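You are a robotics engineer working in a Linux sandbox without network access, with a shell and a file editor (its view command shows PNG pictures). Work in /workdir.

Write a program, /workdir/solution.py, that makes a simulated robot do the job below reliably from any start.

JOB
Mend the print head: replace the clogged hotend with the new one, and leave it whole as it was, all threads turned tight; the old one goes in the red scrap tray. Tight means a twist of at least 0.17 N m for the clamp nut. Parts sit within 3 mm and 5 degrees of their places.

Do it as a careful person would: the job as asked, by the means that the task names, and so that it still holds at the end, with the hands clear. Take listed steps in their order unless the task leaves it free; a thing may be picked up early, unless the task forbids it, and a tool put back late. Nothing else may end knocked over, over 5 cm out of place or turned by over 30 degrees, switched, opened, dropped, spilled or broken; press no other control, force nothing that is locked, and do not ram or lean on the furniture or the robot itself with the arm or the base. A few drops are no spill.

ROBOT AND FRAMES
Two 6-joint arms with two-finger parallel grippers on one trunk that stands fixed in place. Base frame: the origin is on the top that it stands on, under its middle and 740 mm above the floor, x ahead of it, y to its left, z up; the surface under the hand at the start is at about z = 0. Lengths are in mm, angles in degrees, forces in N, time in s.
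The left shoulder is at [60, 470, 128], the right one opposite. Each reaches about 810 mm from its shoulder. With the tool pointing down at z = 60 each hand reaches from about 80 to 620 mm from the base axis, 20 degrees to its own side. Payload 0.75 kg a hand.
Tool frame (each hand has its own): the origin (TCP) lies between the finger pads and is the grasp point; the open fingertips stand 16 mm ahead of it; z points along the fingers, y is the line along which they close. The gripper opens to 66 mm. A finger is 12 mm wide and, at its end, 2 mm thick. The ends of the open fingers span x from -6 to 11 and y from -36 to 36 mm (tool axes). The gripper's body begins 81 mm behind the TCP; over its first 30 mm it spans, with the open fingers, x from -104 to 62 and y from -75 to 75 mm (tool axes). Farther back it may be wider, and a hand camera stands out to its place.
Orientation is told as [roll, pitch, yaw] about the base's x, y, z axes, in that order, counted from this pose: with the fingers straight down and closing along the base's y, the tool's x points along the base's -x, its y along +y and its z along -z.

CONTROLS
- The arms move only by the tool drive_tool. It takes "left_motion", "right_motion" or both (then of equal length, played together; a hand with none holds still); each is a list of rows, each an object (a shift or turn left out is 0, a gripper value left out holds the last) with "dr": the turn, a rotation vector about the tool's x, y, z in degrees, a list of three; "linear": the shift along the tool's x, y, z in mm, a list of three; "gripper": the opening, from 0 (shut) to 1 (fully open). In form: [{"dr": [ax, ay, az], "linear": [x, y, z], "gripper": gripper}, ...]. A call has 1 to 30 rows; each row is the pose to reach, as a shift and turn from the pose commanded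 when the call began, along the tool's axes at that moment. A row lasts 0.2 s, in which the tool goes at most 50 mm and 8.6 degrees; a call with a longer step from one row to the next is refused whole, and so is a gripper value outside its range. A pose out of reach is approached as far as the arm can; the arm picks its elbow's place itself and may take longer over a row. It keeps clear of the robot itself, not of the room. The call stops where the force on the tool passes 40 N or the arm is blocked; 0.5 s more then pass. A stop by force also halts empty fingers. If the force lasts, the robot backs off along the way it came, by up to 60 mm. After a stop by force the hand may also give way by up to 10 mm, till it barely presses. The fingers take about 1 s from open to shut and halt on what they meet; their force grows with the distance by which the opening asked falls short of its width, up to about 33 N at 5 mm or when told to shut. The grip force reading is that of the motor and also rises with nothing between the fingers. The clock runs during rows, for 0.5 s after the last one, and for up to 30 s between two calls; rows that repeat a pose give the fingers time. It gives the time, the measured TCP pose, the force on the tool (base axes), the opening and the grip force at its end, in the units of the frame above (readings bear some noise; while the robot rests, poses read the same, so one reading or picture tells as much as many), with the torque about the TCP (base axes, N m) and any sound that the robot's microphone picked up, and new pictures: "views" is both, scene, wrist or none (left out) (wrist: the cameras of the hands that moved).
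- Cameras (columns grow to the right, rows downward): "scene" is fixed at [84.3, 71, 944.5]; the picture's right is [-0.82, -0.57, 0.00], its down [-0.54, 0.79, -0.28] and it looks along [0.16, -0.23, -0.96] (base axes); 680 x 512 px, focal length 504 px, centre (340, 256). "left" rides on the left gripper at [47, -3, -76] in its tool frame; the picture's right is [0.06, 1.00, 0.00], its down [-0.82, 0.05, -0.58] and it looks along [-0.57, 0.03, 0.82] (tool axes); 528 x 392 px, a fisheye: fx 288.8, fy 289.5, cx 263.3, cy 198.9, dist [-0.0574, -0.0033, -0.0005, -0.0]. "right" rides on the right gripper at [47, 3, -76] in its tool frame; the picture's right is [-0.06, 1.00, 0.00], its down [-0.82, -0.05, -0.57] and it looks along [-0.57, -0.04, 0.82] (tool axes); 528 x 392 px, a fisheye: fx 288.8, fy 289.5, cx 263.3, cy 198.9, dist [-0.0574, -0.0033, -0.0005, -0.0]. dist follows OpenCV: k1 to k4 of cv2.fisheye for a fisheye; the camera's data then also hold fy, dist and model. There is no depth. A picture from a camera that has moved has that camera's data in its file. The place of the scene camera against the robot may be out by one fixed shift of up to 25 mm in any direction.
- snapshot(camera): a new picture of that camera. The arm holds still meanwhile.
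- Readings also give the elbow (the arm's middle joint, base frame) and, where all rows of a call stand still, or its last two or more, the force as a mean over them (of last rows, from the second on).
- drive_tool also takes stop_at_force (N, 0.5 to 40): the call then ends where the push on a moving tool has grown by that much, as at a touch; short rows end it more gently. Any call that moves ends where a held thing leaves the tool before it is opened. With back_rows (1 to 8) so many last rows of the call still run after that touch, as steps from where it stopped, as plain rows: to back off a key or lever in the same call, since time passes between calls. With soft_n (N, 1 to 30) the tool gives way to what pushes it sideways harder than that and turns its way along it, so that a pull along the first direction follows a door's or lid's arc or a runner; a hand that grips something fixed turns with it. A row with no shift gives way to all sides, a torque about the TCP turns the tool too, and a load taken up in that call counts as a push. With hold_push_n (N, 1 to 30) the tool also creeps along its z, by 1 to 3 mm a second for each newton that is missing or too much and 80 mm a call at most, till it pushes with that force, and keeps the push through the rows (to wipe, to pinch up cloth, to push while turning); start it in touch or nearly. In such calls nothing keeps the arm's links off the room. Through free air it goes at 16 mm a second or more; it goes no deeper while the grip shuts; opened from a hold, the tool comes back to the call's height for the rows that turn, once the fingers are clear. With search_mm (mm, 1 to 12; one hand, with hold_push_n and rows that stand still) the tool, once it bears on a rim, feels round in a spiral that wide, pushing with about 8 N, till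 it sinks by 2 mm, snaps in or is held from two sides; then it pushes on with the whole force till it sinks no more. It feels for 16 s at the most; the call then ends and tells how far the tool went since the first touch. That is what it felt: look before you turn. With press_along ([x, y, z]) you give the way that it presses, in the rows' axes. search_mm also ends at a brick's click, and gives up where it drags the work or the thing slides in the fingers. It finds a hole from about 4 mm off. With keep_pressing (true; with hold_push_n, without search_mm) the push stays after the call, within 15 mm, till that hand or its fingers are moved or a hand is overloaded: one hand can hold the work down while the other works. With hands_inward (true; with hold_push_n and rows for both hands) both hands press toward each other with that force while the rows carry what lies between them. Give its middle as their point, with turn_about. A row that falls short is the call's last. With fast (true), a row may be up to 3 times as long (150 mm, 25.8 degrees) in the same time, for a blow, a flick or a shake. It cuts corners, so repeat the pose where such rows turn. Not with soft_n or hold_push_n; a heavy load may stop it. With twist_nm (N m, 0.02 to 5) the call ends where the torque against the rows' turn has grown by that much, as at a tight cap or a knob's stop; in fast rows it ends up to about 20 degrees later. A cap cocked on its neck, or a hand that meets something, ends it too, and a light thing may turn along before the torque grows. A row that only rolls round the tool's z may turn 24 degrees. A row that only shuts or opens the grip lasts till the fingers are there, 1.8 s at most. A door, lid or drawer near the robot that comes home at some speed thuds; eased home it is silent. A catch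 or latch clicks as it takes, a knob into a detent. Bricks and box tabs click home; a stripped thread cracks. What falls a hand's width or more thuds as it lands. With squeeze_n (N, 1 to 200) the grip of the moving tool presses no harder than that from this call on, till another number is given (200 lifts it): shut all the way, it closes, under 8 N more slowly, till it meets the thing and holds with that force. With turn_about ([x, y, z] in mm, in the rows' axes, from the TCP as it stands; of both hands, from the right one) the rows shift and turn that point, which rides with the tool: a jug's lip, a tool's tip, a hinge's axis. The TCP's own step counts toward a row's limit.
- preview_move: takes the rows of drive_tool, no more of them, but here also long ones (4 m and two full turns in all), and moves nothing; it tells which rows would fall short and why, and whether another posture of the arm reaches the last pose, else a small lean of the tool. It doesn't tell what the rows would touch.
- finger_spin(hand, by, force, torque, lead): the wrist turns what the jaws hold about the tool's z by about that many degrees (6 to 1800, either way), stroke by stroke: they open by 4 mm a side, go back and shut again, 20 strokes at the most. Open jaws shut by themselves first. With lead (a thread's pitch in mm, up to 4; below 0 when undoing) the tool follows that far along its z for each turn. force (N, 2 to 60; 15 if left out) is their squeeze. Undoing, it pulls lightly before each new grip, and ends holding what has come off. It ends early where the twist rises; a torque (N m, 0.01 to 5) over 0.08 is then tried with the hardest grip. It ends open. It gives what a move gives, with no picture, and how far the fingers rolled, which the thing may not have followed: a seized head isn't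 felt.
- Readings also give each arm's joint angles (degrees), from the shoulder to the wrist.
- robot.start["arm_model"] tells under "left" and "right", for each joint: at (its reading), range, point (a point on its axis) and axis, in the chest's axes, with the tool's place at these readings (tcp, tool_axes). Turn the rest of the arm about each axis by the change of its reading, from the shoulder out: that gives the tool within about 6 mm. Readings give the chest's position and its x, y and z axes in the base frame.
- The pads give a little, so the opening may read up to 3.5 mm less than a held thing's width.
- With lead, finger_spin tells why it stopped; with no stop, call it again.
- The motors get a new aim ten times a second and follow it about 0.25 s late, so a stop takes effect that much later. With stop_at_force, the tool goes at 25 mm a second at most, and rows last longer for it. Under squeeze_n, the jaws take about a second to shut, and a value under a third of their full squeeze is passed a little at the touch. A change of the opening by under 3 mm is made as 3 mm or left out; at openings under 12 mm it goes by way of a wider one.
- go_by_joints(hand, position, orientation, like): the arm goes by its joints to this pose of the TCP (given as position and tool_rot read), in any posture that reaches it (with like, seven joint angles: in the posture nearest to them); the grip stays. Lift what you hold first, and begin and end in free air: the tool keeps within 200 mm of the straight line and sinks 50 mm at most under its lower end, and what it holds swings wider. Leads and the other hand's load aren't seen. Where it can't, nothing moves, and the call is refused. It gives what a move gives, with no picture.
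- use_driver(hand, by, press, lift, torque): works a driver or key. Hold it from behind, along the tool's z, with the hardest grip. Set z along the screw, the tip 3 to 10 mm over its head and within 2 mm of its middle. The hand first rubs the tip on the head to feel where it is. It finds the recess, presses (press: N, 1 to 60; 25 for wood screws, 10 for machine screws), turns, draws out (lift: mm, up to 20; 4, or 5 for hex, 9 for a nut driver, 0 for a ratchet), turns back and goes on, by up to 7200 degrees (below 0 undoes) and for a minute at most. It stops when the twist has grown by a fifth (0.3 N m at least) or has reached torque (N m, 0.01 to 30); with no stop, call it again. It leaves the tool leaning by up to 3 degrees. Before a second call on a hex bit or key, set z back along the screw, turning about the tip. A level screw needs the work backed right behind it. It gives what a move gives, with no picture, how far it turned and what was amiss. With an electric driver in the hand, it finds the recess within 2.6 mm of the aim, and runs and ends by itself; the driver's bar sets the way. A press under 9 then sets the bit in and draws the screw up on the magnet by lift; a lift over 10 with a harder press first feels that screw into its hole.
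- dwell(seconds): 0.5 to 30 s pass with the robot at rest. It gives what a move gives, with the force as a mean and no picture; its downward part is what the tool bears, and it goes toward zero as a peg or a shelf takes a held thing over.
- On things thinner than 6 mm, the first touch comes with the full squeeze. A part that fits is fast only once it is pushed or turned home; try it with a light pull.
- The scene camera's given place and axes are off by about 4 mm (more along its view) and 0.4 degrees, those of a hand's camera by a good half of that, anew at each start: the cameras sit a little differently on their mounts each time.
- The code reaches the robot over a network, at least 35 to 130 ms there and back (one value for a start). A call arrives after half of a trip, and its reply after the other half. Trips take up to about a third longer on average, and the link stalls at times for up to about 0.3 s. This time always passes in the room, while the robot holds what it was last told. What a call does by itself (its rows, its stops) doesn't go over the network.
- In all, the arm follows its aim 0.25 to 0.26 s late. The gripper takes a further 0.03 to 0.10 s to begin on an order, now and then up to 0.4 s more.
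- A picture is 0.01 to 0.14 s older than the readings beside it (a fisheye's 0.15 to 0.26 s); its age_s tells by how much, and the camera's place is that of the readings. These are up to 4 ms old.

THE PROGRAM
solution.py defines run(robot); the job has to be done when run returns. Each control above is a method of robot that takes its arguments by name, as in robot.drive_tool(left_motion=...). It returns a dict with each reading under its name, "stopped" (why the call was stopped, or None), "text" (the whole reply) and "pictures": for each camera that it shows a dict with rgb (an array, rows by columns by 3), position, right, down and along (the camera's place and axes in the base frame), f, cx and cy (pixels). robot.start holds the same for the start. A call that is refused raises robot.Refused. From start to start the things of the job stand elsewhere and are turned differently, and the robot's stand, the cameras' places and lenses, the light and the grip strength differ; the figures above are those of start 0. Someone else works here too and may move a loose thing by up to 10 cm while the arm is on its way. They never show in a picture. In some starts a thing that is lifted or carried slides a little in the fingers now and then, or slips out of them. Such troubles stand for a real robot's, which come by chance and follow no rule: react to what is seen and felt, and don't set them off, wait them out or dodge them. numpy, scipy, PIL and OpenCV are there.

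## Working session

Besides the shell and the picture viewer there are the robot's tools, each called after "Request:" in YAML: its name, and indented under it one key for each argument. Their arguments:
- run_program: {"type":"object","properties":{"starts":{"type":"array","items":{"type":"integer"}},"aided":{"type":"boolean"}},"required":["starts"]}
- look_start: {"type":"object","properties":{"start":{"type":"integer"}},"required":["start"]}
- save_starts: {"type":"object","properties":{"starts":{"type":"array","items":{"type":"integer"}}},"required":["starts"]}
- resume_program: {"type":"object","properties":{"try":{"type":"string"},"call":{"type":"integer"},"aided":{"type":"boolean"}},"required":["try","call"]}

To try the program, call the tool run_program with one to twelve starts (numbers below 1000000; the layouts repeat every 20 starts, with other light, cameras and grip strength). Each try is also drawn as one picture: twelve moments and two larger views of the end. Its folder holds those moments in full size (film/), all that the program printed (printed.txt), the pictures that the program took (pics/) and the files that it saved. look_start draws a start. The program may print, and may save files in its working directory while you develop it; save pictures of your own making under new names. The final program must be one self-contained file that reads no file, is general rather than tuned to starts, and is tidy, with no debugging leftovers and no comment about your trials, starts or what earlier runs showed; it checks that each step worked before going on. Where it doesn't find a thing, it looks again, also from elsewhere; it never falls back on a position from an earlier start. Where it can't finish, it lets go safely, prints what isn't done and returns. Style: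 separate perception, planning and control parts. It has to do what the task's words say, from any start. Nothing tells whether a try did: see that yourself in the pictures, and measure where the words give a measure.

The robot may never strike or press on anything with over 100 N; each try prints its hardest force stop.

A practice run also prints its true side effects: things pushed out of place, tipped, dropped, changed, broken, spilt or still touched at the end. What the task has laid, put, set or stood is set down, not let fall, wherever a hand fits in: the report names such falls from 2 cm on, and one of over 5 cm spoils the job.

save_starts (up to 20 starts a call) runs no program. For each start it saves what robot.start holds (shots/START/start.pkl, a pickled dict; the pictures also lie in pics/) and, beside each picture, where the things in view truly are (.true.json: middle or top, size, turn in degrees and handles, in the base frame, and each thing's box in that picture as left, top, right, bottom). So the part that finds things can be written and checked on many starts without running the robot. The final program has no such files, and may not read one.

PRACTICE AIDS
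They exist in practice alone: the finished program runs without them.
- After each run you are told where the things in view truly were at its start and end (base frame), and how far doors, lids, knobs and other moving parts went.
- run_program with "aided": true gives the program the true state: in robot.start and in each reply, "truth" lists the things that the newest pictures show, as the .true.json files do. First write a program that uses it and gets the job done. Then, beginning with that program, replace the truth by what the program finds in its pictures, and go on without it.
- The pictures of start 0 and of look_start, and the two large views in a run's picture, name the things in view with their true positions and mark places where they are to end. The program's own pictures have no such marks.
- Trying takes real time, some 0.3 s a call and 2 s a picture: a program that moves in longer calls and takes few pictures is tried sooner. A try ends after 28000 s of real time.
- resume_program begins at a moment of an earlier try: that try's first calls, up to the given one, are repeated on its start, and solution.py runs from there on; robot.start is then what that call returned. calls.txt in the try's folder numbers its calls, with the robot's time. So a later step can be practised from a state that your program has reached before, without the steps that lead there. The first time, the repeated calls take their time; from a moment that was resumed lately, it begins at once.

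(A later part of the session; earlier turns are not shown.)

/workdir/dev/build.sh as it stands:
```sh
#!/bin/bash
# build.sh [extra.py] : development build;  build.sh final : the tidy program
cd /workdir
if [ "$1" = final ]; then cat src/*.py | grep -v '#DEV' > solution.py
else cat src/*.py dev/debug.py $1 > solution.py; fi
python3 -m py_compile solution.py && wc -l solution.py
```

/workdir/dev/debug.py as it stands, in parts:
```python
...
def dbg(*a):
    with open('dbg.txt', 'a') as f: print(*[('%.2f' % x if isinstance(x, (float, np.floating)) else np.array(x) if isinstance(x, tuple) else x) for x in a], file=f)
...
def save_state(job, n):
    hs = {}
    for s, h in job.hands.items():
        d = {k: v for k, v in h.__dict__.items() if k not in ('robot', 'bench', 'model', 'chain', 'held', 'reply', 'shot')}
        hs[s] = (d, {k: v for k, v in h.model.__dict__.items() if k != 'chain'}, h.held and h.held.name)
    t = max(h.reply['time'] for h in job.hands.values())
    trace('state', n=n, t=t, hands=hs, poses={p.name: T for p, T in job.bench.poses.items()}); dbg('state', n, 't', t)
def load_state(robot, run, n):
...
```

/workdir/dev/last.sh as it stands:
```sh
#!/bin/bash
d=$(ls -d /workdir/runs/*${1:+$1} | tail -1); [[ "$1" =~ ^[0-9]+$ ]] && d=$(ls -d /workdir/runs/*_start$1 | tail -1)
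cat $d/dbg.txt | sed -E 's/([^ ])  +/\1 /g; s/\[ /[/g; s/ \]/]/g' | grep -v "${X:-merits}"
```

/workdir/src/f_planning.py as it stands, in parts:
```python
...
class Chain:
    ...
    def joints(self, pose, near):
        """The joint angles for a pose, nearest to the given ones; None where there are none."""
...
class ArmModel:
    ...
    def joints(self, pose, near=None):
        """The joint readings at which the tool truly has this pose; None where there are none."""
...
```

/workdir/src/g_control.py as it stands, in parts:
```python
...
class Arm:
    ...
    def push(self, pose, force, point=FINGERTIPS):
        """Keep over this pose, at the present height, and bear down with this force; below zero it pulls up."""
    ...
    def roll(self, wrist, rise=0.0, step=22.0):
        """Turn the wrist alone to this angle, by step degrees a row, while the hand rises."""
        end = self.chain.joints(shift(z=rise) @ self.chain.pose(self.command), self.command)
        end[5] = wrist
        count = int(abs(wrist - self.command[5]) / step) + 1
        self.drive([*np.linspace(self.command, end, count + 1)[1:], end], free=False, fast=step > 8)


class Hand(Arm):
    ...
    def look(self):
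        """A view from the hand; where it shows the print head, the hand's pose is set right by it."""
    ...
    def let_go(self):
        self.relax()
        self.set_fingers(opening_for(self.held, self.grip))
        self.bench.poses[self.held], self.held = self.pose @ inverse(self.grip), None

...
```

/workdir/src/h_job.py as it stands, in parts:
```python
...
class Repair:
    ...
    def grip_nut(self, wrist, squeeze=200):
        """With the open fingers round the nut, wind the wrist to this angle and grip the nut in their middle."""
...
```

Request:
resume_program:
  try: "022_start4"
  call: 268
  aided: true

```text
start 4: the program ran to its end; ended at 586 s after 236 calls; force stops 0; side effects: printhead nut is still touched; picture: runs/023_start4/film.png
truly, at the start (base frame, mm): new hotend middle [194.0, 54.0, 20.0], turned -68.0 degrees; hotend clamp middle [240.0, -105.0, 38.0], turned -90.0 degrees; clamp nut middle [240.0, -123.0, 52.0], turned -90.0 degrees; fan shroud middle [209.0, -105.0, 37.0], turned -90.0 degrees; clogged hotend middle [215.0, -105.0, 31.0], turned -90.0 degrees; red scrap tray top [230.0, -295.0, 13.0], turned -90.0 degrees; print head carriage middle [247.0, -105.0, 30.0], turned -90.0 degrees; repair kit board middle [270.0, -105.0, 8.0], turned -90.0 degrees; red scrap tray middle [230.0, -295.0, 20.0], turned -90.0 degrees; print head leaflet middle [528.0, -240.0, 133.0], turned -87.0 degrees; yellow towel middle [325.0, 389.0, 25.0], its own corners [[355.0, 489.0, 8.0], [255.0, 408.0, 1.0], [299.0, 268.0, 3.0], [374.0, 436.0, 15.0]], 20% lying open
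truly, at the end (base frame, mm): new hotend middle [214.0, -105.0, 31.0], turned -90.0 degrees; hotend clamp middle [239.0, -104.0, 38.0], turned -90.0 degrees; clamp nut middle [239.0, -122.0, 53.0], turned -148.0 degrees; fan shroud middle [321.0, -192.0, 31.0], turned -90.0 degrees; clogged hotend middle [231.0, -293.0, 24.0], turned -90.0 degrees; red scrap tray top [230.0, -294.0, 13.0], turned -90.0 degrees; print head carriage middle [247.0, -104.0, 30.0], turned -90.0 degrees; repair kit board middle [270.0, -104.0, 8.0], turned -90.0 degrees; red scrap tray middle [230.0, -294.0, 20.0], turned -90.0 degrees; yellow towel middle [325.0, 389.0, 25.0], its own corners [[355.0, 489.0, 8.0], [255.0, 408.0, 1.0], [299.0, 268.0, 3.0], [374.0, 436.0, 15.0]], 20% lying open; print head leaflet middle [528.0, -240.0, 133.0], turned -87.0 degrees
```

```bash
cd /workdir && dev/last.sh
```

```text
== STEP
reach new hotend right [-38.9 161.98 30.59 -0.29 -3.82 21.97] to [-18.27 0. 42.22 0. -5. 0.]
  look right 0 t 344.10 0.48 265.37 [0.12 -0.66 -1.88 0.02 0.02 0.24]
  spot new hotend 0.60 376.10 [-45.36 158.6 19.24 14.3 1.93 22.03]
  look right 1 t 348.10 no kit
  spot new hotend 0.60 432.29 [-45.62 158.62 19.26 16.24 2.42 21.92]
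   settle 3 [0.27 0.11 -0.52 0.95 0.29 -0.44]
   settle 1 [0.09 -0.58 -0.57 0.16 -0.12 -0.02]
  closed new hotend 20.70 22.01
   lift 6 [-0.56 -1.78 3.19 -0.37 0.21 -0.] [0.2 0.4 -2.1]
   lift 14 [-0.52 -1.68 13.6 -0.12 0.09 0.05] [1.4 2.4 -1.3]
   lift 22 [-0.27 -1.18 21.11 0.01 0.03 0.09] [0.1 -0.1 -2.4]
  look right 2 t 358.90 no kit
  load 0.54 347.82 [0.07 0.59 -1.31 -1.28 0.19 0.35] +- [0.14 0.07 0.21 0.88 0.28 0.19]
  look right 3 t 362.00 0.60 304.01 [-0.17 -0.31 0.18 -0.29 -0.07 -0.1]
  load 0.58 354.33 [0.29 0.1 -0.42 -0.75 0.26 -0.01] +- [0.17 0.08 0.23 0.99 0.32 0.19]
   settle 7 [-0.34 0.42 -0.09 0.63 -0.25 0.11]
  look right 4 t 367.90 0.58 272.14 [0.25 -0.24 -0.03 -0.08 0.04 0.08]
  load 0.53 345.28 [-0.14 -0.01 0.19 -0.68 -0.17 0.12] +- [0.17 0.08 0.23 1.02 0.3 0.19]
   settle 9 [0.34 0.07 0.2 0.63 -0.39 -0.16]
   lower 5.77 [-0.15 0.79 5.91 -0.82 0.5 0.14] [-0.8 -2.7 -1.5]
   lower 3.37 [-0.37 0.35 4.32 -1.01 0.61 0.22] [-0.8 -2.1 -0.3]
   lower 1.77 [-0.46 0.83 1.92 -1.11 0.61 0.2] [-1. -2.6 0.4]
   lower -0.63 [-0.38 0.6 0.43 -1.3 0.72 0.17] [0. -1.6 0.4]
   lower -2.13 [0.51 1.27 -0.15 0.24 0.02 0.01] [0.7 3. 1.4]
   lower -3.63 [0.55 1.13 -0.31 0.21 -0.28 0.1] [-0.4 -0.6 6.8]
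  look right 5 t 380.70 0.60 308.89 [-0.33 0.79 -0.55 0.42 0.04 -0.05]
  load 0.54 349.48 [-0.13 -0.06 0.09 0.65 -0.52 0.08] +- [0.17 0.08 0.24 1.04 0.3 0.19]
inserted new hotend -0.28 [0.41 0.42 -0.86 -0.34 -0.82 -0.]
  look right 6 t 386.10 0.62 497.23 [-0.3 0.07 -0.09 0.35 0.13 -0.01]
  spot new hotend 0.55 334.18 [-25.03 0.42 30.22 -0.9 -0.67 -0.02]
FITTED new hotend [0.93 1.13]
state 5 t 386.10
== STEP
reach hotend clamp right [82.9 -178.8 28.2 -0.01 -17.24 0.1] to [-0.21 0. 51.37 0. -15. 0.]
  look right 7 t 391.20 no kit
  spot hotend clamp 0.65 109.97 [82.47 -180.03 8.17 -0.19 -1.83 -0.28]
  look right 8 t 394.40 no kit
  spot hotend clamp 0.58 137.74 [82.71 -179.5 8.64 0.21 -1.44 -0.05]
   settle 1 [-0. -0.27 1.26 0.05 0.82 0.4]
   settle 2 [-0.12 0.19 0.13 0.04 0.33 -0.3]
  closed hotend clamp 49.00 50.01
   lift 6 [-0.64 -0.51 5.9 0.02 0.11 -0.17] [0.4 0.5 -2.]
   lift 14 [-0.38 0.39 13.49 0.04 0.12 -0.03] [-0.5 0.2 -2.7]
   lift 22 [0.29 1.18 21.29 0.06 0.13 0.21] [0.2 0.2 -2.]
  look right 9 t 404.70 no kit
  load 0.60 121.33 [0.04 -0.21 0.02 0.18 -1.12 -0.06] +- [0.22 0.09 0.45 0.55 0.97 0.34]
  look right 10 t 407.90 0.54 230.71 [0.08 0.48 -0.62 0.4 0.35 0.11]
  load 0.51 102.83 [-0.01 0.01 0. 0.03 -0.39 -0.02] +- [0.24 0.09 0.47 0.56 1.01 0.35]
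   settle 9 [0.32 0.29 0.86 0.14 0.3 -0.05]
  look right 11 t 416.10 0.59 243.39 [-0.39 0.17 -0.07 0.27 0.26 0.04]
  load 0.55 111.77 [-0.03 -0.03 0.06 0.12 0.15 0.04] +- [0.23 0.09 0.47 0.56 1.05 0.35]
   settle 9 [0.1 0.27 1.14 0.34 0.12 -0.07]
   lower 19.86 [-0.51 0.15 19.65 -0.53 -0.11 0.01] [-1.5 -1.3 0.4]
   lower 17.15 [-0.14 0.17 17.05 -0.72 0. 0.06] [0.1 -1.9 0.]
   lower 14.55 [-0.18 0.1 14.55 -0.9 0.11 0.1] [-1. -0.8 -0.5]
   lower 12.04 [-0.52 -0.01 11.94 -1.19 0.23 0.12] [-0.9 -2.1 0.8]
   lower 9.43 [-0.26 -0.21 9.63 -1.47 0.35 0.15] [-0.8 -0.9 1.]
   lower 7.12 [0.31 0.99 7.73 -0.23 0.04 0.24] [-0.1 2.4 -1.7]
   lower 5.23 [0.17 0.32 6.13 -0.41 0.15 0.28] [0.1 -0.3 -0.5]
   lower 3.63 [0.11 -0.42 4.11 -0.79 0.28 0.28] [0.1 0.6 1.1]
   lower 1.60 [-0.15 -0.62 0.31 -1.06 0.49 0.3] [-1.2 -1.6 0.8]
   lower -2.20 [0.01 0.47 0.13 -0.78 0.37 0.37] [-1.3 -3. 5.1]
  look right 12 t 432.10 0.62 263.89 [0.47 0.36 -0.09 0.1 0.02 -0.07]
  load 0.51 76.64 [0.19 0. -0.46 -0.07 0.87 -0.04] +- [0.27 0.12 0.57 0.58 1.18 0.37]
inserted hotend clamp 0.12 [0.06 0.18 0.58 -0.69 1.22 0.36]
  look right 13 t 437.40 0.64 338.70 [-0.32 0.43 -0.51 0.19 0.11 -0.01]
  spot hotend clamp 0.54 92.44 [0.68 0.36 30.05 -0.69 0.48 0.3]
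FITTED hotend clamp [1.22 0.89]
state 6 t 437.40
== STEP
reach clamp nut right [-0.04 -79.22 28.23 0.13 -2.07 -0.08] to [0. -18. 64. 0. 0. 0.]
  look right 14 t 441.00 0.66 317.77 [-0.79 -0.41 1.23 -0.09 -0.34 -0.01]
  spot clamp nut 0.43 95.71 [0.4 -79.23 9.41 -0.06 -2. 0.18]
  look right 15 t 444.60 0.58 139.50 [-0.31 0.33 -0.09 0.31 0.15 0.05]
  spot clamp nut 0.42 91.16 [0.4 -79.62 9.58 -0.23 -2.38 -0.09]
   settle 1 [-0.26 -0.72 -1.93 -1.04 -0.01 -0.49]
   settle 5 [0.44 0.38 0.67 -0.39 -0.01 0.06]
  closed clamp nut 22.70 23.39
   lift 6 [-0.7 -1.74 4.44 -0.47 0.27 -0.19] [0.1 0.4 -2.3]
   lift 14 [-0.55 -0.79 13.84 -0.16 0.26 -0.14] [0.7 0.9 -2.2]
   lift 22 [0.36 -1.07 21. -0.08 -0.12 -0.2] [1.1 0.1 -2.3]
  look right 16 t 458.10 0.53 107.70 [0.23 0.32 -0.26 0.24 0.05 -0.01]
  load 0.43 75.60 [0.65 -0.35 0.85 -0.16 0.59 0.2] +- [0.35 0.12 0.55 0.64 1.23 1.14]
  look right 17 t 469.60 0.70 261.51 [-0.03 -0.12 -0.75 -0.37 0.02 0.09]
  load 0.48 78.61 [-0.07 -0.63 -0.02 -0.13 0.82 -12.54] +- [0.34 0.11 0.56 0.64 1.17 1.12]
   settle 2 [-0.51 0.31 -0.1 -0.18 0.03 -0.24]
  look right 18 t 471.60 0.67 262.35 [-0.18 0.24 -0.22 -0.16 0.05 0.15]
  load 0.52 81.98 [-0.04 -0.12 0.11 0.04 -0.22 -0.97] +- [0.33 0.11 0.54 0.64 1.13 1.07]
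   settle 9 [0.84 0.75 -0.28 0.5 -0.19 0.15]
   lower 7.26 [-0.43 -0.72 6.58 -0.64 0.22 -0.26] [-1.4 -1.5 1.2]
   lower 4.05 [-0.2 0.02 6.19 -0.5 0.19 -0.27] [0.2 -2.7 3.6]
   lower 2.55 [-0.07 0.36 5.81 -0.37 0.15 -0.28] [-1.8 -4.3 7.6]
  look right 19 t 482.20 0.65 248.68 [0.71 -0.38 -0.15 -0.12 -0.05 -0.2]
  load 0.49 75.94 [0.51 0. -0.07 0.09 -1.36 -0.7] +- [0.37 0.12 0.59 0.64 1.19 1.11]
inserted clamp nut 5.79 [-0.09 -0.05 5.87 -1.07 1.36 0.25]
state 100 t 482.20
   roll 483.60 [-0.04 0.48 0.29 0.42 -0.58 0.08] [0.19 0.11 0.01] [0. -2.1 7.] 22.10 26.60 [-0.35 -18.03 69.69]
   roll 485.00 [-0.06 0.43 0.33 0.46 -0.61 0.02] [0.02 0.16 0.04] [-1.1 -2.2 7.8] 22.10 26.90 [-0.26 -17.83 69.38]
   roll 486.40 [-0.05 0.34 0.32 0.52 -0.5 -0.21] [-0.11 0.12 0.02] [-0.5 -2.7 6.2] 21.80 26.50 [0.15 -17.73 68.58]
   roll 487.80 [0.01 0.33 0.29 0.48 -0.43 0.11] [0.16 0.18 0.02] [-1.6 -5. 7.1] 22.10 26.60 [0.46 -17.93 68.18]
   roll 489.20 [0. 0.28 0.37 0.52 -0.6 0.03] [0.03 0.08 0.] [-2.1 -4.5 5.9] 22.10 26.90 [0.45 -18.23 68.06]
   roll 490.60 [0.04 0.27 0.35 0.41 -0.58 0.2] [-0.07 0.21 0.05] [-1. -2.7 5.6] 21.80 26.30 [0.27 -18.23 67.77]
  look right 20 t 497.70 0.66 267.45 [0.51 0.03 0.39 0.21 -0.24 -0.38]
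  spot clamp nut 0.47 102.73 [0.06 -18.03 50.24 -1.56 0.64 -82.48]
   settle 2 [0.06 0.17 -0.66 0.17 -0.14 -0.04]
  closed clamp nut 22.40 23.32
   roll 502.10 [0.02 -1.11 0.21 0.37 -0.16 0.29] [-0.01 0.09 0.06] [1.5 1.6 -0.8] 22.40 27.30 [-1.06 -18.22 70.2]
   roll 503.40 [-0.07 -1.09 0.24 0.51 -0.21 -0.05] [0.04 0.11 0.04] [-0.6 0.9 -0.3] 22.40 27.50 [-1.18 -18.02 70.29]
   roll 504.80 [-0.03 -1.14 0.32 0.41 -0.32 0.18] [0.01 0.19 0.04] [1.7 1.5 0.8] 22.40 27.50 [-1.07 -18.01 70.19]
   roll 506.20 [0.07 -1.1 0.24 0.42 -0.02 0.02] [-0.02 0.17 0.04] [1.7 1.5 0.6] 22.10 27.80 [-0.14 -17.92 69.91]
   roll 507.60 [0.1 -1.06 0.32 0.44 -0.42 0.04] [0.05 -0.06 0.04] [0.4 -1.3 0.1] 22.10 27.50 [-0.36 -18.91 70.38]
   roll 509.00 [0.04 -1.06 0.33 0.45 -0.37 0.32] [-0.13 -0.03 0.02] [2.2 1.6 0.1] 22.10 27.40 [-0.66 -18.52 70.29]
  look right 21 t 516.10 0.68 278.43 [-0.65 -0.17 -0.17 0.04 0.39 0.47]
  spot clamp nut 0.47 100.03 [-0.19 -18. 49.33 -0.73 0.62 -109.84]
   settle 5 [-0.02 -0.48 -1.1 0.13 -0.18 -0.09]
  closed clamp nut 22.40 23.34
   roll 523.90 [0.11 0.21 0.24 0.44 -0.21 0.09] [0.03 0.1 0.03] [0.1 -2.5 4.4] 22.40 26.70 [0.36 -18.09 69.14]
   roll 525.30 [0.11 0.22 0.24 0.42 -0.36 0.12] [0.11 0. 0.03] [-1.2 -3.3 3.7] 22.40 26.60 [0.14 -18.48 69.03]
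   roll 526.70 [-0.02 0.16 0.29 0.45 -0.47 -0.08] [-0.04 0.18 0.03] [-0.6 -2.1 2.7] 22.10 26.60 [-0.57 -18.27 68.71]
   roll 528.60 [-0.07 0.21 0.27 0.3 -0.43 -0.] [0.07 0.11 -0.02] [-1.4 -3.9 5.1] 22.10 32.70 [-1.15 -17.86 68.83]
   roll 530.00 [-0.18 0.09 0.42 0.45 -0.31 -0.2] [0.21 0.08 0.05] [-1.6 -1.7 4.] 22.10 32.90 [-0.94 -16.78 68.53]
   roll 531.40 [-0.03 0.06 0.42 0.38 -0.11 0.12] [-0.08 0.01 0.05] [1. 1.1 1.3] 22.10 32.80 [-0.01 -16.6 68.15]
  look right 22 t 538.50 0.67 276.76 [0.34 -0.85 0.04 -0.44 0.25 -0.11]
  spot clamp nut 0.40 87.56 [0.52 -17.02 49.73 0.27 1.41 -106.72]
   settle 5 [-0.45 1.12 0.11 0.36 -0.72 0.48]
  closed clamp nut 22.70 23.43
   roll 546.00 [-0.06 -0.48 0.2 0.58 -0.05 -0.43] [0.2 0.09 0.01] [1.1 0.7 2.5] 22.70 28.30 [-0.3 -18.46 68.74]
   roll 547.40 [-0.03 -0.5 0.27 0.48 -0.09 -0.15] [0.13 0.05 0.01] [1.3 0.8 0.2] 22.70 28.00 [-0.2 -18.15 68.75]
   roll 548.80 [-0.02 -0.5 0.31 0.49 -0.14 0.29] [0.16 0.02 0.03] [0.6 -0.1 -0.3] 22.70 28.00 [0. -18.14 68.75]
   roll 550.20 [0.01 -0.52 0.36 0.48 -0.23 -0.31] [0.19 -0.03 0.04] [1.1 -0.5 0.5] 22.70 28.10 [0.21 -18.34 68.74]
   roll 551.60 [0. -0.49 0.35 0.47 -0.2 0.08] [0.28 -0.14 0.] [1.2 -1.4 0.9] 22.70 28.80 [0.12 -18.34 68.75]
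   roll 553.00 [-0.02 -0.44 0.23 0.54 -0.07 -0.24] [0.19 -0.13 0.03] [0.1 -0.2 -1.] 22.70 28.40 [0.02 -18.56 68.34]
  look right 23 t 560.10 0.68 273.70 [-0.14 0.46 0.1 0.17 0.34 0.21]
  spot clamp nut 0.43 90.92 [-0.04 -17.46 47.98 -0.36 2.2 -103.87]
   settle 5 [0.52 -0.04 -0.61 -0.24 -0.35 0.23]
  closed clamp nut 22.70 23.41
   roll 567.80 [0.06 -1.13 0.09 0.55 0.08 -0.05] [-0.11 0.02 0.01] [2.2 1.5 0.] 22.70 27.60 [-0.26 -18.21 67.58]
   roll 569.20 [0.1 -1.11 0.09 0.52 -0.03 0.32] [-0.06 0.02 0.03] [0.6 1.5 0.4] 22.70 27.30 [-0.27 -18.5 67.58]
   roll 570.60 [0.05 -1.08 0.08 0.55 -0.02 0.47] [0.02 -0.07 0.05] [0.5 -0.2 0.3] 22.70 26.90 [-0.37 -18.4 67.58]
   roll 572.00 [0.01 -1.12 0.16 0.61 -0.14 0.08] [-0.04 -0.04 0.08] [0.6 0.8 -0.1] 22.70 27.10 [-0.38 -18.4 67.56]
   roll 573.40 [0.02 -1.09 0.15 0.6 -0.13 -0.] [-0.08 -0.02 0.03] [1.1 1.2 -0.6] 22.70 26.90 [-0.37 -18.5 67.56]
   roll 574.70 [0.03 -1.1 0.21 0.59 -0.14 -0.06] [-0.11 0.01 0.] [1.6 1.3 -0.5] 22.70 26.90 [-0.26 -18.31 67.57]
  look right 24 t 581.80 0.65 265.41 [-0.83 -0.23 0.31 0.07 0.48 0.03]
  spot clamp nut 0.42 88.12 [-0.2 -18.89 45.99 -1.25 -0.34 -100.96]
   settle 3 [-0.09 -0.3 0.29 0.39 -0.23 0.12]
  closed clamp nut 23.00 23.34
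state 7 t 585.80
```

```bash
cd /workdir && tail -2 runs/023_start4/calls.txt; cat > /tmp/x.py <<'E'
def run(robot):
    job = load_state(robot, '023_start4', 7); h = job.right
    step = 8
    for k in range(90):
        h.roll(h.command[5] + step, step=8)
        lag = h.command[5] - h.joints[5]
        dbg(h.reply['time'], h.command[5], h.joints[5], lag, h.torque[2], h.force, h.opening, h.reply['right_finger_force'])
        if lag > 0.8: step = 1
        if lag > 1.5 and k % 3 == 0: h.look(); dbg(h.model.errors[6:])
        if lag > 7 or h.command[5] > 170: break
    h.look()
E
dev/build.sh /tmp/x.py
```

```text
503 584.5 s drive_tool
504 585.8 s drive_tool
1665 solution.py
```

Request:
resume_program:
  try: "023_start4"
  call: 504
  aided: true

```text
start 4: the program ran to its end; ended at 636 s after 45 calls; force stops 0; side effects: printhead nut is still touched; picture: runs/024_start4/film.png
truly, at the start (base frame, mm): new hotend middle [194.0, 54.0, 20.0], turned -68.0 degrees; hotend clamp middle [240.0, -105.0, 38.0], turned -90.0 degrees; clamp nut middle [240.0, -123.0, 52.0], turned -90.0 degrees; fan shroud middle [209.0, -105.0, 37.0], turned -90.0 degrees; clogged hotend middle [215.0, -105.0, 31.0], turned -90.0 degrees; red scrap tray top [230.0, -295.0, 13.0], turned -90.0 degrees; print head carriage middle [247.0, -105.0, 30.0], turned -90.0 degrees; repair kit board middle [270.0, -105.0, 8.0], turned -90.0 degrees; red scrap tray middle [230.0, -295.0, 20.0], turned -90.0 degrees; print head leaflet middle [528.0, -240.0, 133.0], turned -87.0 degrees; yellow towel middle [325.0, 389.0, 25.0], its own corners [[355.0, 489.0, 8.0], [255.0, 408.0, 1.0], [299.0, 268.0, 3.0], [374.0, 436.0, 15.0]], 20% lying open
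truly, at the end (base frame, mm): new hotend middle [213.0, -107.0, 32.0], turned -90.0 degrees; hotend clamp middle [238.0, -106.0, 39.0], turned -90.0 degrees; clamp nut middle [238.0, -124.0, 54.0], turned -124.0 degrees; fan shroud middle [320.0, -194.0, 31.0], turned -90.0 degrees; clogged hotend middle [230.0, -295.0, 24.0], turned -90.0 degrees; red scrap tray top [229.0, -296.0, 13.0], turned -90.0 degrees; print head carriage middle [246.0, -106.0, 32.0], turned -90.0 degrees; repair kit board middle [269.0, -106.0, 8.0], turned -90.0 degrees; red scrap tray middle [229.0, -296.0, 20.0], turned -90.0 degrees; yellow towel middle [325.0, 389.0, 25.0], its own corners [[355.0, 489.0, 8.0], [255.0, 408.0, 1.0], [299.0, 268.0, 3.0], [374.0, 436.0, 15.0]], 20% lying open; print head leaflet middle [528.0, -240.0, 133.0], turned -87.0 degrees
```

```bash
cd /workdir && dev/last.sh
```

```text
587.30 -156.19 -156.18 -0.01 0.07 [2.3 3. -0.3] 22.70 29.90
588.50 -148.19 -148.21 0.02 0.04 [3.8 3.6 -0.4] 22.70 30.50
589.70 -140.19 -140.46 0.27 0.04 [3. 2.2 -0.3] 22.70 29.50
590.90 -132.19 -132.57 0.38 0.01 [2.8 4. 0.4] 22.70 30.20
592.00 -124.19 -124.62 0.42 0.01 [2.9 2.4 0.6] 22.70 29.30
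593.20 -116.19 -116.29 0.10 0.04 [1.9 3. 0.] 22.70 29.30
594.50 -108.19 -108.20 0.00 0.00 [2.6 2.3 0.1] 22.70 29.40
595.60 -100.19 -100.17 -0.03 -0.02 [2.6 3.2 -0.1] 22.70 30.40
596.80 -92.19 -92.20 0.01 0.02 [2. 2.5 0.5] 22.70 29.90
598.00 -84.19 -84.48 0.29 0.05 [1.6 1.7 0.2] 22.70 29.30
599.20 -76.19 -76.27 0.07 0.05 [2. 3.2 -0.3] 22.70 30.00
600.40 -68.19 -68.41 0.22 0.03 [2.1 0.7 -0.4] 22.70 29.40
601.50 -60.19 -60.25 0.06 0.06 [1.5 0.4 -0.7] 22.70 29.90
602.80 -52.19 -52.11 -0.08 0.05 [1.7 2. -0.5] 22.70 30.10
604.00 -44.19 -44.15 -0.04 0.04 [0. -1.4 -0.5] 22.70 29.50
605.20 -36.19 -36.41 0.21 0.06 [1. 2.1 -0.2] 22.70 29.20
606.40 -28.19 -28.42 0.22 0.03 [1.8 1.6 0.4] 22.70 29.90
607.50 -20.19 -20.44 0.24 0.05 [1.1 2.2 -0.1] 22.70 29.20
608.70 -12.19 -12.14 -0.06 0.03 [2.1 0.7 0.] 22.70 29.80
609.90 -4.19 -4.67 0.48 0.06 [0.9 2.8 0.2] 22.70 29.90
611.10 3.81 4.00 -0.19 0.01 [1.9 2.4 0.6] 22.70 29.50
612.30 11.81 11.83 -0.02 0.08 [0.9 2. -0.5] 22.70 29.60
613.40 19.81 20.22 -0.41 0.08 [0.8 1.6 0.4] 22.70 29.80
614.60 27.81 27.97 -0.16 0.03 [1.3 0.7 0.] 22.70 29.20
615.80 35.81 36.17 -0.37 0.02 [0.5 0.8 0.7] 22.70 29.90
617.00 43.81 44.21 -0.40 0.00 [0.6 1.4 -0.2] 22.70 29.90
618.20 51.81 51.68 0.12 0.06 [1.3 1.9 -0.3] 22.70 29.50
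619.40 59.81 60.05 -0.25 0.02 [0.6 1.6 0.3] 22.70 29.80
620.50 67.81 67.49 0.31 0.05 [2.7 3.5 -0.1] 22.70 30.10
621.70 75.81 75.66 0.14 0.04 [1.5 2.9 -0.1] 22.70 29.20
622.90 83.81 83.90 -0.09 0.03 [2.6 3.8 0.] 22.70 29.50
624.10 91.81 91.98 -0.17 0.03 [1.1 3.7 -0.5] 22.70 29.60
625.30 99.81 99.59 0.22 0.03 [2.2 4.2 0.] 22.70 29.70
626.50 107.81 107.64 0.16 0.05 [1.3 2.5 0.6] 22.70 29.80
627.60 115.81 115.66 0.15 0.05 [1.4 2.9 0.3] 22.70 29.30
628.80 123.81 124.00 -0.20 0.03 [3.3 3.3 0.2] 22.70 29.40
630.00 131.81 131.86 -0.06 0.06 [1.8 2.5 -0.8] 22.70 29.40
631.20 139.81 139.83 -0.03 0.04 [2.7 4.4 -0.7] 22.70 29.70
632.40 147.81 147.99 -0.18 0.07 [2.3 3.1 -0.2] 22.70 29.90
633.60 155.81 156.02 -0.22 0.01 [2.1 1.9 -0.4] 22.70 29.80
634.80 163.81 164.09 -0.28 0.04 [0.6 2.4 -0.1] 22.70 29.20
636.00 171.81 171.50 0.31 0.06 [2.2 1.9 0.4] 22.70 29.20
  look right 0 t 636.00 0.53 214.14 [-2.84 -1.13 0.12 -0.02 0.64 0.25]
```

```bash
cd /workdir && cat > /tmp/x.py <<'E'
def run(robot):
    job = load_state(robot, '023_start4', 7); h = job.right
    h.push(h.pose, 4, (0, 0, 12))
    h.roll(165, -0.9); h.let_go(); job.grip_nut(-165); h.push(h.pose, 6, (0, 0, 12))
    save_state(job, 8)
    step = 8
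    for k in range(90):
        h.roll(h.command[5] + step, step=8)
        lag = h.command[5] - h.joints[5]
        if step == 1 or lag > 0.8 or k % 5 == 0: dbg(h.reply['time'], h.command[5], h.joints[5], lag, h.torque[2], h.force, h.opening, h.reply['right_finger_force'])
        if lag > 0.8: step = 1
        if lag > 1.5 and k % 3 == 0: h.look(); dbg(h.model.errors[6:])
        if lag > 7 or h.command[5] > 170: break
    h.look()
E
dev/build.sh /tmp/x.py
```

```text
1668 solution.py
```

Request:
resume_program:
  try: "023_start4"
  call: 504
  aided: true

```text
start 4: the program ran to its end; ended at 702 s after 124 calls; force stops 0; side effects: printhead nut is still touched; picture: runs/025_start4/film.png
truly, at the start (base frame, mm): new hotend middle [194.0, 54.0, 20.0], turned -68.0 degrees; hotend clamp middle [240.0, -105.0, 38.0], turned -90.0 degrees; clamp nut middle [240.0, -123.0, 52.0], turned -90.0 degrees; fan shroud middle [209.0, -105.0, 37.0], turned -90.0 degrees; clogged hotend middle [215.0, -105.0, 31.0], turned -90.0 degrees; red scrap tray top [230.0, -295.0, 13.0], turned -90.0 degrees; print head carriage middle [247.0, -105.0, 30.0], turned -90.0 degrees; repair kit board middle [270.0, -105.0, 8.0], turned -90.0 degrees; red scrap tray middle [230.0, -295.0, 20.0], turned -90.0 degrees; print head leaflet middle [528.0, -240.0, 133.0], turned -87.0 degrees; yellow towel middle [325.0, 389.0, 25.0], its own corners [[355.0, 489.0, 8.0], [255.0, 408.0, 1.0], [299.0, 268.0, 3.0], [374.0, 436.0, 15.0]], 20% lying open
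truly, at the end (base frame, mm): new hotend middle [213.0, -108.0, 31.0], turned -90.0 degrees; hotend clamp middle [238.0, -107.0, 38.0], turned -91.0 degrees; clamp nut middle [238.0, -125.0, 52.0], turned 9.0 degrees; fan shroud middle [319.0, -195.0, 31.0], turned -90.0 degrees; clogged hotend middle [229.0, -296.0, 24.0], turned -90.0 degrees; red scrap tray top [229.0, -297.0, 13.0], turned -90.0 degrees; print head carriage middle [246.0, -108.0, 30.0], turned -90.0 degrees; repair kit board middle [268.0, -107.0, 8.0], turned -90.0 degrees; red scrap tray middle [229.0, -297.0, 20.0], turned -90.0 degrees; yellow towel middle [325.0, 389.0, 25.0], its own corners [[355.0, 489.0, 8.0], [255.0, 408.0, 1.0], [299.0, 268.0, 3.0], [374.0, 436.0, 15.0]], 20% lying open; print head leaflet middle [528.0, -240.0, 133.0], turned -87.0 degrees
```

```bash
cd /workdir && dev/last.sh
```

```text
   push 4 [0.55 0.54 -0.68 0.21 -0.07 -0.11] [3.1 3.3 4.]
  look right 0 t 599.40 0.59 229.65 [-1.64 0.31 0.14 0.2 0.53 -0.16]
  spot clamp nut 0.45 94.59 [-0.37 -18.96 45.02 -1.99 0.5 -102.61]
   settle 5 [-0.03 -0.32 -0.11 0.08 -0. 0.04]
  closed clamp nut 22.70 23.33
   push 6 [0.03 0.04 -0.08 0.21 -0.07 -0.01] [2. 4.8 4.4]
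state 8 t 606.50
607.70 -156.77 -156.55 -0.22 0.04 [1.4 2.5 3.] 22.70 29.30
613.60 -116.77 -116.67 -0.10 0.09 [2.6 2.9 1.4] 22.70 28.90
619.50 -76.77 -76.65 -0.12 0.04 [1.5 2.4 2.8] 22.70 28.90
625.50 -36.77 -36.24 -0.53 0.02 [0.3 3.2 4.8] 22.70 29.10
631.40 3.23 3.67 -0.44 0.01 [3.6 3.2 3.7] 22.70 28.70
637.30 43.23 42.16 1.07 0.19 [1.8 2.3 1.4] 22.70 29.00
638.30 44.23 43.66 0.57 0.16 [0.4 1.8 1.7] 22.70 28.60
639.30 45.23 44.05 1.18 0.19 [1.2 2.1 1.2] 22.70 28.50
640.30 46.23 44.95 1.28 0.21 [1.6 2.5 0.8] 22.70 29.00
641.20 47.23 46.10 1.13 0.19 [1.8 3. 2.4] 22.70 29.10
642.20 48.23 46.88 1.35 0.23 [1.3 3.4 3.7] 22.70 29.20
643.20 49.23 48.04 1.19 0.27 [1.5 3.5 4.] 22.70 28.40
644.20 50.23 48.62 1.61 0.22 [1.6 3.9 3.9] 22.70 29.40
645.20 51.23 49.50 1.73 0.27 [1.1 3.7 3.3] 22.70 28.90
  look right 1 t 645.20 0.57 239.35 [0.51 -1.81 0.41 -0.67 0.4 0.05]
[-14.35 10.46 0.1]
646.30 52.23 50.40 1.83 0.22 [1.5 3.5 5.3] 22.70 28.50
647.30 53.23 51.48 1.75 0.25 [1.6 2.2 6.] 22.70 28.80
648.30 54.23 52.64 1.59 0.25 [0. 0.9 3.9] 22.70 28.80
  look right 2 t 648.30 0.58 252.78 [-0.15 -0.6 0.1 -0.41 0.13 -0.21]
[-14.19 10.09 0.2]
649.40 55.23 53.61 1.62 0.32 [0.1 2.3 3.] 22.70 29.00
650.40 56.23 54.50 1.73 0.35 [1.9 2.6 1.9] 22.70 28.90
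651.40 57.23 54.99 2.24 0.38 [1.3 2.3 2.] 22.70 28.70
  look right 3 t 651.40 0.57 259.39 [0.08 -0.47 0.07 -0.3 0.11 0.07]
[-14.22 9.7 0.19]
652.50 58.23 56.00 2.23 0.33 [0.4 0.4 4.6] 22.70 29.60
653.50 59.23 57.23 2.00 0.35 [0.1 2.2 4.2] 22.70 29.00
654.50 60.23 57.85 2.38 0.34 [0.8 0.7 1.6] 22.70 28.80
  look right 4 t 654.50 0.58 235.42 [-0.23 -0.02 -0. -0.15 0.08 -0.2]
[-14.1 9.61 0.27]
655.60 61.23 59.32 1.91 0.38 [1. 3.4 1.9] 22.70 29.10
656.60 62.23 60.14 2.09 0.37 [1. 2.2 2.3] 22.70 29.20
657.60 63.23 60.94 2.29 0.37 [1.1 2. 1.7] 22.70 29.40
  look right 5 t 657.60 0.56 218.79 [-0.16 0.15 -0.03 -0.07 0.16 -0.09]
[-13.98 9.64 0.31]
658.70 64.23 61.82 2.41 0.35 [0.7 1.3 1.] 22.70 29.40
659.70 65.23 63.18 2.05 0.33 [0.8 2.6 4.8] 22.70 29.60
660.60 66.23 64.02 2.21 0.36 [1.8 2.2 5.8] 22.70 29.50
  look right 6 t 660.60 0.57 208.01 [0.06 0.01 -0.16 0.03 0.11 0.06]
[-13.98 9.63 0.29]
661.80 67.23 65.29 1.94 0.29 [-0.3 1.3 1.4] 22.70 30.00
662.80 68.23 66.59 1.64 0.34 [0.6 1.6 0.2] 22.70 29.60
663.70 69.23 67.25 1.98 0.35 [1. 1.7 0.5] 22.70 29.60
  look right 7 t 663.70 0.59 193.32 [0.7 0.2 -0.87 0.34 0. 0.25]
[-14.23 9.69 0.16]
664.80 70.23 68.73 1.50 0.29 [1.5 0.8 1.7] 23.00 29.80
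665.80 71.23 69.61 1.62 0.33 [-0.3 0.1 0.8] 23.00 29.70
666.80 72.23 70.46 1.76 0.29 [1. 2.6 2.1] 23.00 29.80
  look right 8 t 666.80 0.59 184.33 [0.16 0.18 -0.25 0.19 0.01 0.22]
[-14.29 9.79 0.06]
667.90 73.23 71.56 1.67 0.31 [0.3 0.7 1.7] 23.00 29.90
668.90 74.23 72.64 1.58 0.26 [-0.4 1.4 1.3] 23.00 29.70
669.90 75.23 73.44 1.79 0.28 [0.6 2. 1.1] 23.00 29.80
  look right 9 t 669.90 0.53 171.08 [-0.53 -0.37 0.48 -0.23 -0.05 -0.34]
[-14.01 9.6 0.21]
671.00 76.23 74.78 1.45 0.27 [0.4 1.8 0.8] 22.70 29.90
672.00 77.23 75.58 1.65 0.26 [-0.4 2.4 1.] 22.70 30.30
673.00 78.23 77.56 0.67 0.12 [1.1 3. 1.7] 22.70 29.30
674.00 79.23 79.17 0.05 0.12 [-0.4 2.6 1.1] 22.40 28.70
675.00 80.23 79.85 0.38 0.20 [0.5 1.6 2.7] 22.40 28.60
676.00 81.23 79.96 1.27 0.21 [1.7 3.1 3.1] 22.40 28.50
676.90 82.23 80.84 1.39 0.23 [1.4 2.9 2.5] 22.40 28.20
677.90 83.23 82.21 1.02 0.19 [-0.5 3.2 0.] 22.40 28.00
678.90 84.23 83.26 0.97 0.23 [0.7 3.1 2.3] 22.40 27.80
679.90 85.23 83.93 1.30 0.16 [0.9 3.6 3.3] 22.10 28.10
680.90 86.23 85.18 1.05 0.19 [0.4 2.2 7.3] 22.10 27.40
681.90 87.23 86.78 0.45 0.19 [0.2 1.6 2.5] 22.10 26.60
682.90 88.23 87.27 0.96 0.18 [1. 1.2 0.8] 22.10 26.80
683.90 89.23 88.25 0.98 0.20 [0.3 3.1 1.6] 22.10 26.30
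684.80 90.23 89.05 1.18 0.19 [-0.1 3.2 0.7] 22.10 26.90
685.80 91.23 90.35 0.88 0.20 [0.5 2.4 0.6] 21.80 26.30
686.80 92.23 90.93 1.30 0.22 [0.8 3.8 0.4] 21.80 26.70
687.80 93.23 92.03 1.20 0.25 [0.6 2.8 -0.2] 21.80 26.50
688.80 94.23 92.71 1.52 0.27 [-0.1 3.6 7.1] 21.80 26.50
689.80 95.23 93.98 1.25 0.27 [0.6 3.2 -0.1] 21.80 26.50
690.70 96.23 94.37 1.86 0.28 [0.4 2.5 0.3] 21.80 26.40
  look right 10 t 690.70 0.61 211.41 [-0.37 -0.69 -0.26 -0.56 0.09 0.03]
[-14.13 9.17 0.21]
691.80 97.23 95.46 1.77 0.29 [0.4 2.2 -0.1] 21.80 26.60
692.80 98.23 96.37 1.86 0.28 [1.3 2.3 0.5] 21.80 27.00
693.80 99.23 97.16 2.07 0.30 [0.5 2.6 -0.2] 22.10 26.70
  look right 11 t 693.80 0.60 211.36 [0.1 -0.68 0.07 -0.55 -0.07 -0.09]
[-14.42 8.83 0.23]
694.90 100.23 98.26 1.97 0.33 [0.7 2.7 0.8] 22.10 27.30
695.90 101.23 99.75 1.48 0.31 [0.1 2.5 0.8] 21.80 26.60
696.90 102.23 100.36 1.87 0.32 [-0.5 2.2 6.] 22.10 26.80
  look right 12 t 696.90 0.59 215.04 [0.16 -0.32 0.07 -0.35 -0.08 -0.03]
[-14.64 8.71 0.23]
698.10 103.23 101.56 1.66 0.31 [0.8 3.6 1.8] 22.10 26.50
699.00 104.23 102.25 1.98 0.37 [0.4 2.6 2.] 22.10 26.60
700.00 105.23 103.37 1.86 0.33 [0.4 2.9 2.9] 22.10 27.30
  look right 13 t 700.00 0.59 221.09 [-0.03 -0.33 0.05 -0.35 -0.11 -0.02]
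[-14.75 8.53 0.22]
701.20 106.23 104.36 1.87 0.31 [-0.2 3.3 3.4] 22.10 27.60
702.10 107.23 106.82 0.41 0.05 [-1. 3.1 2.5] 21.80 26.70
  look right 14 t 702.10 0.60 226.64 [0.3 -0.62 0.3 -0.43 -0.03 0.92]
```

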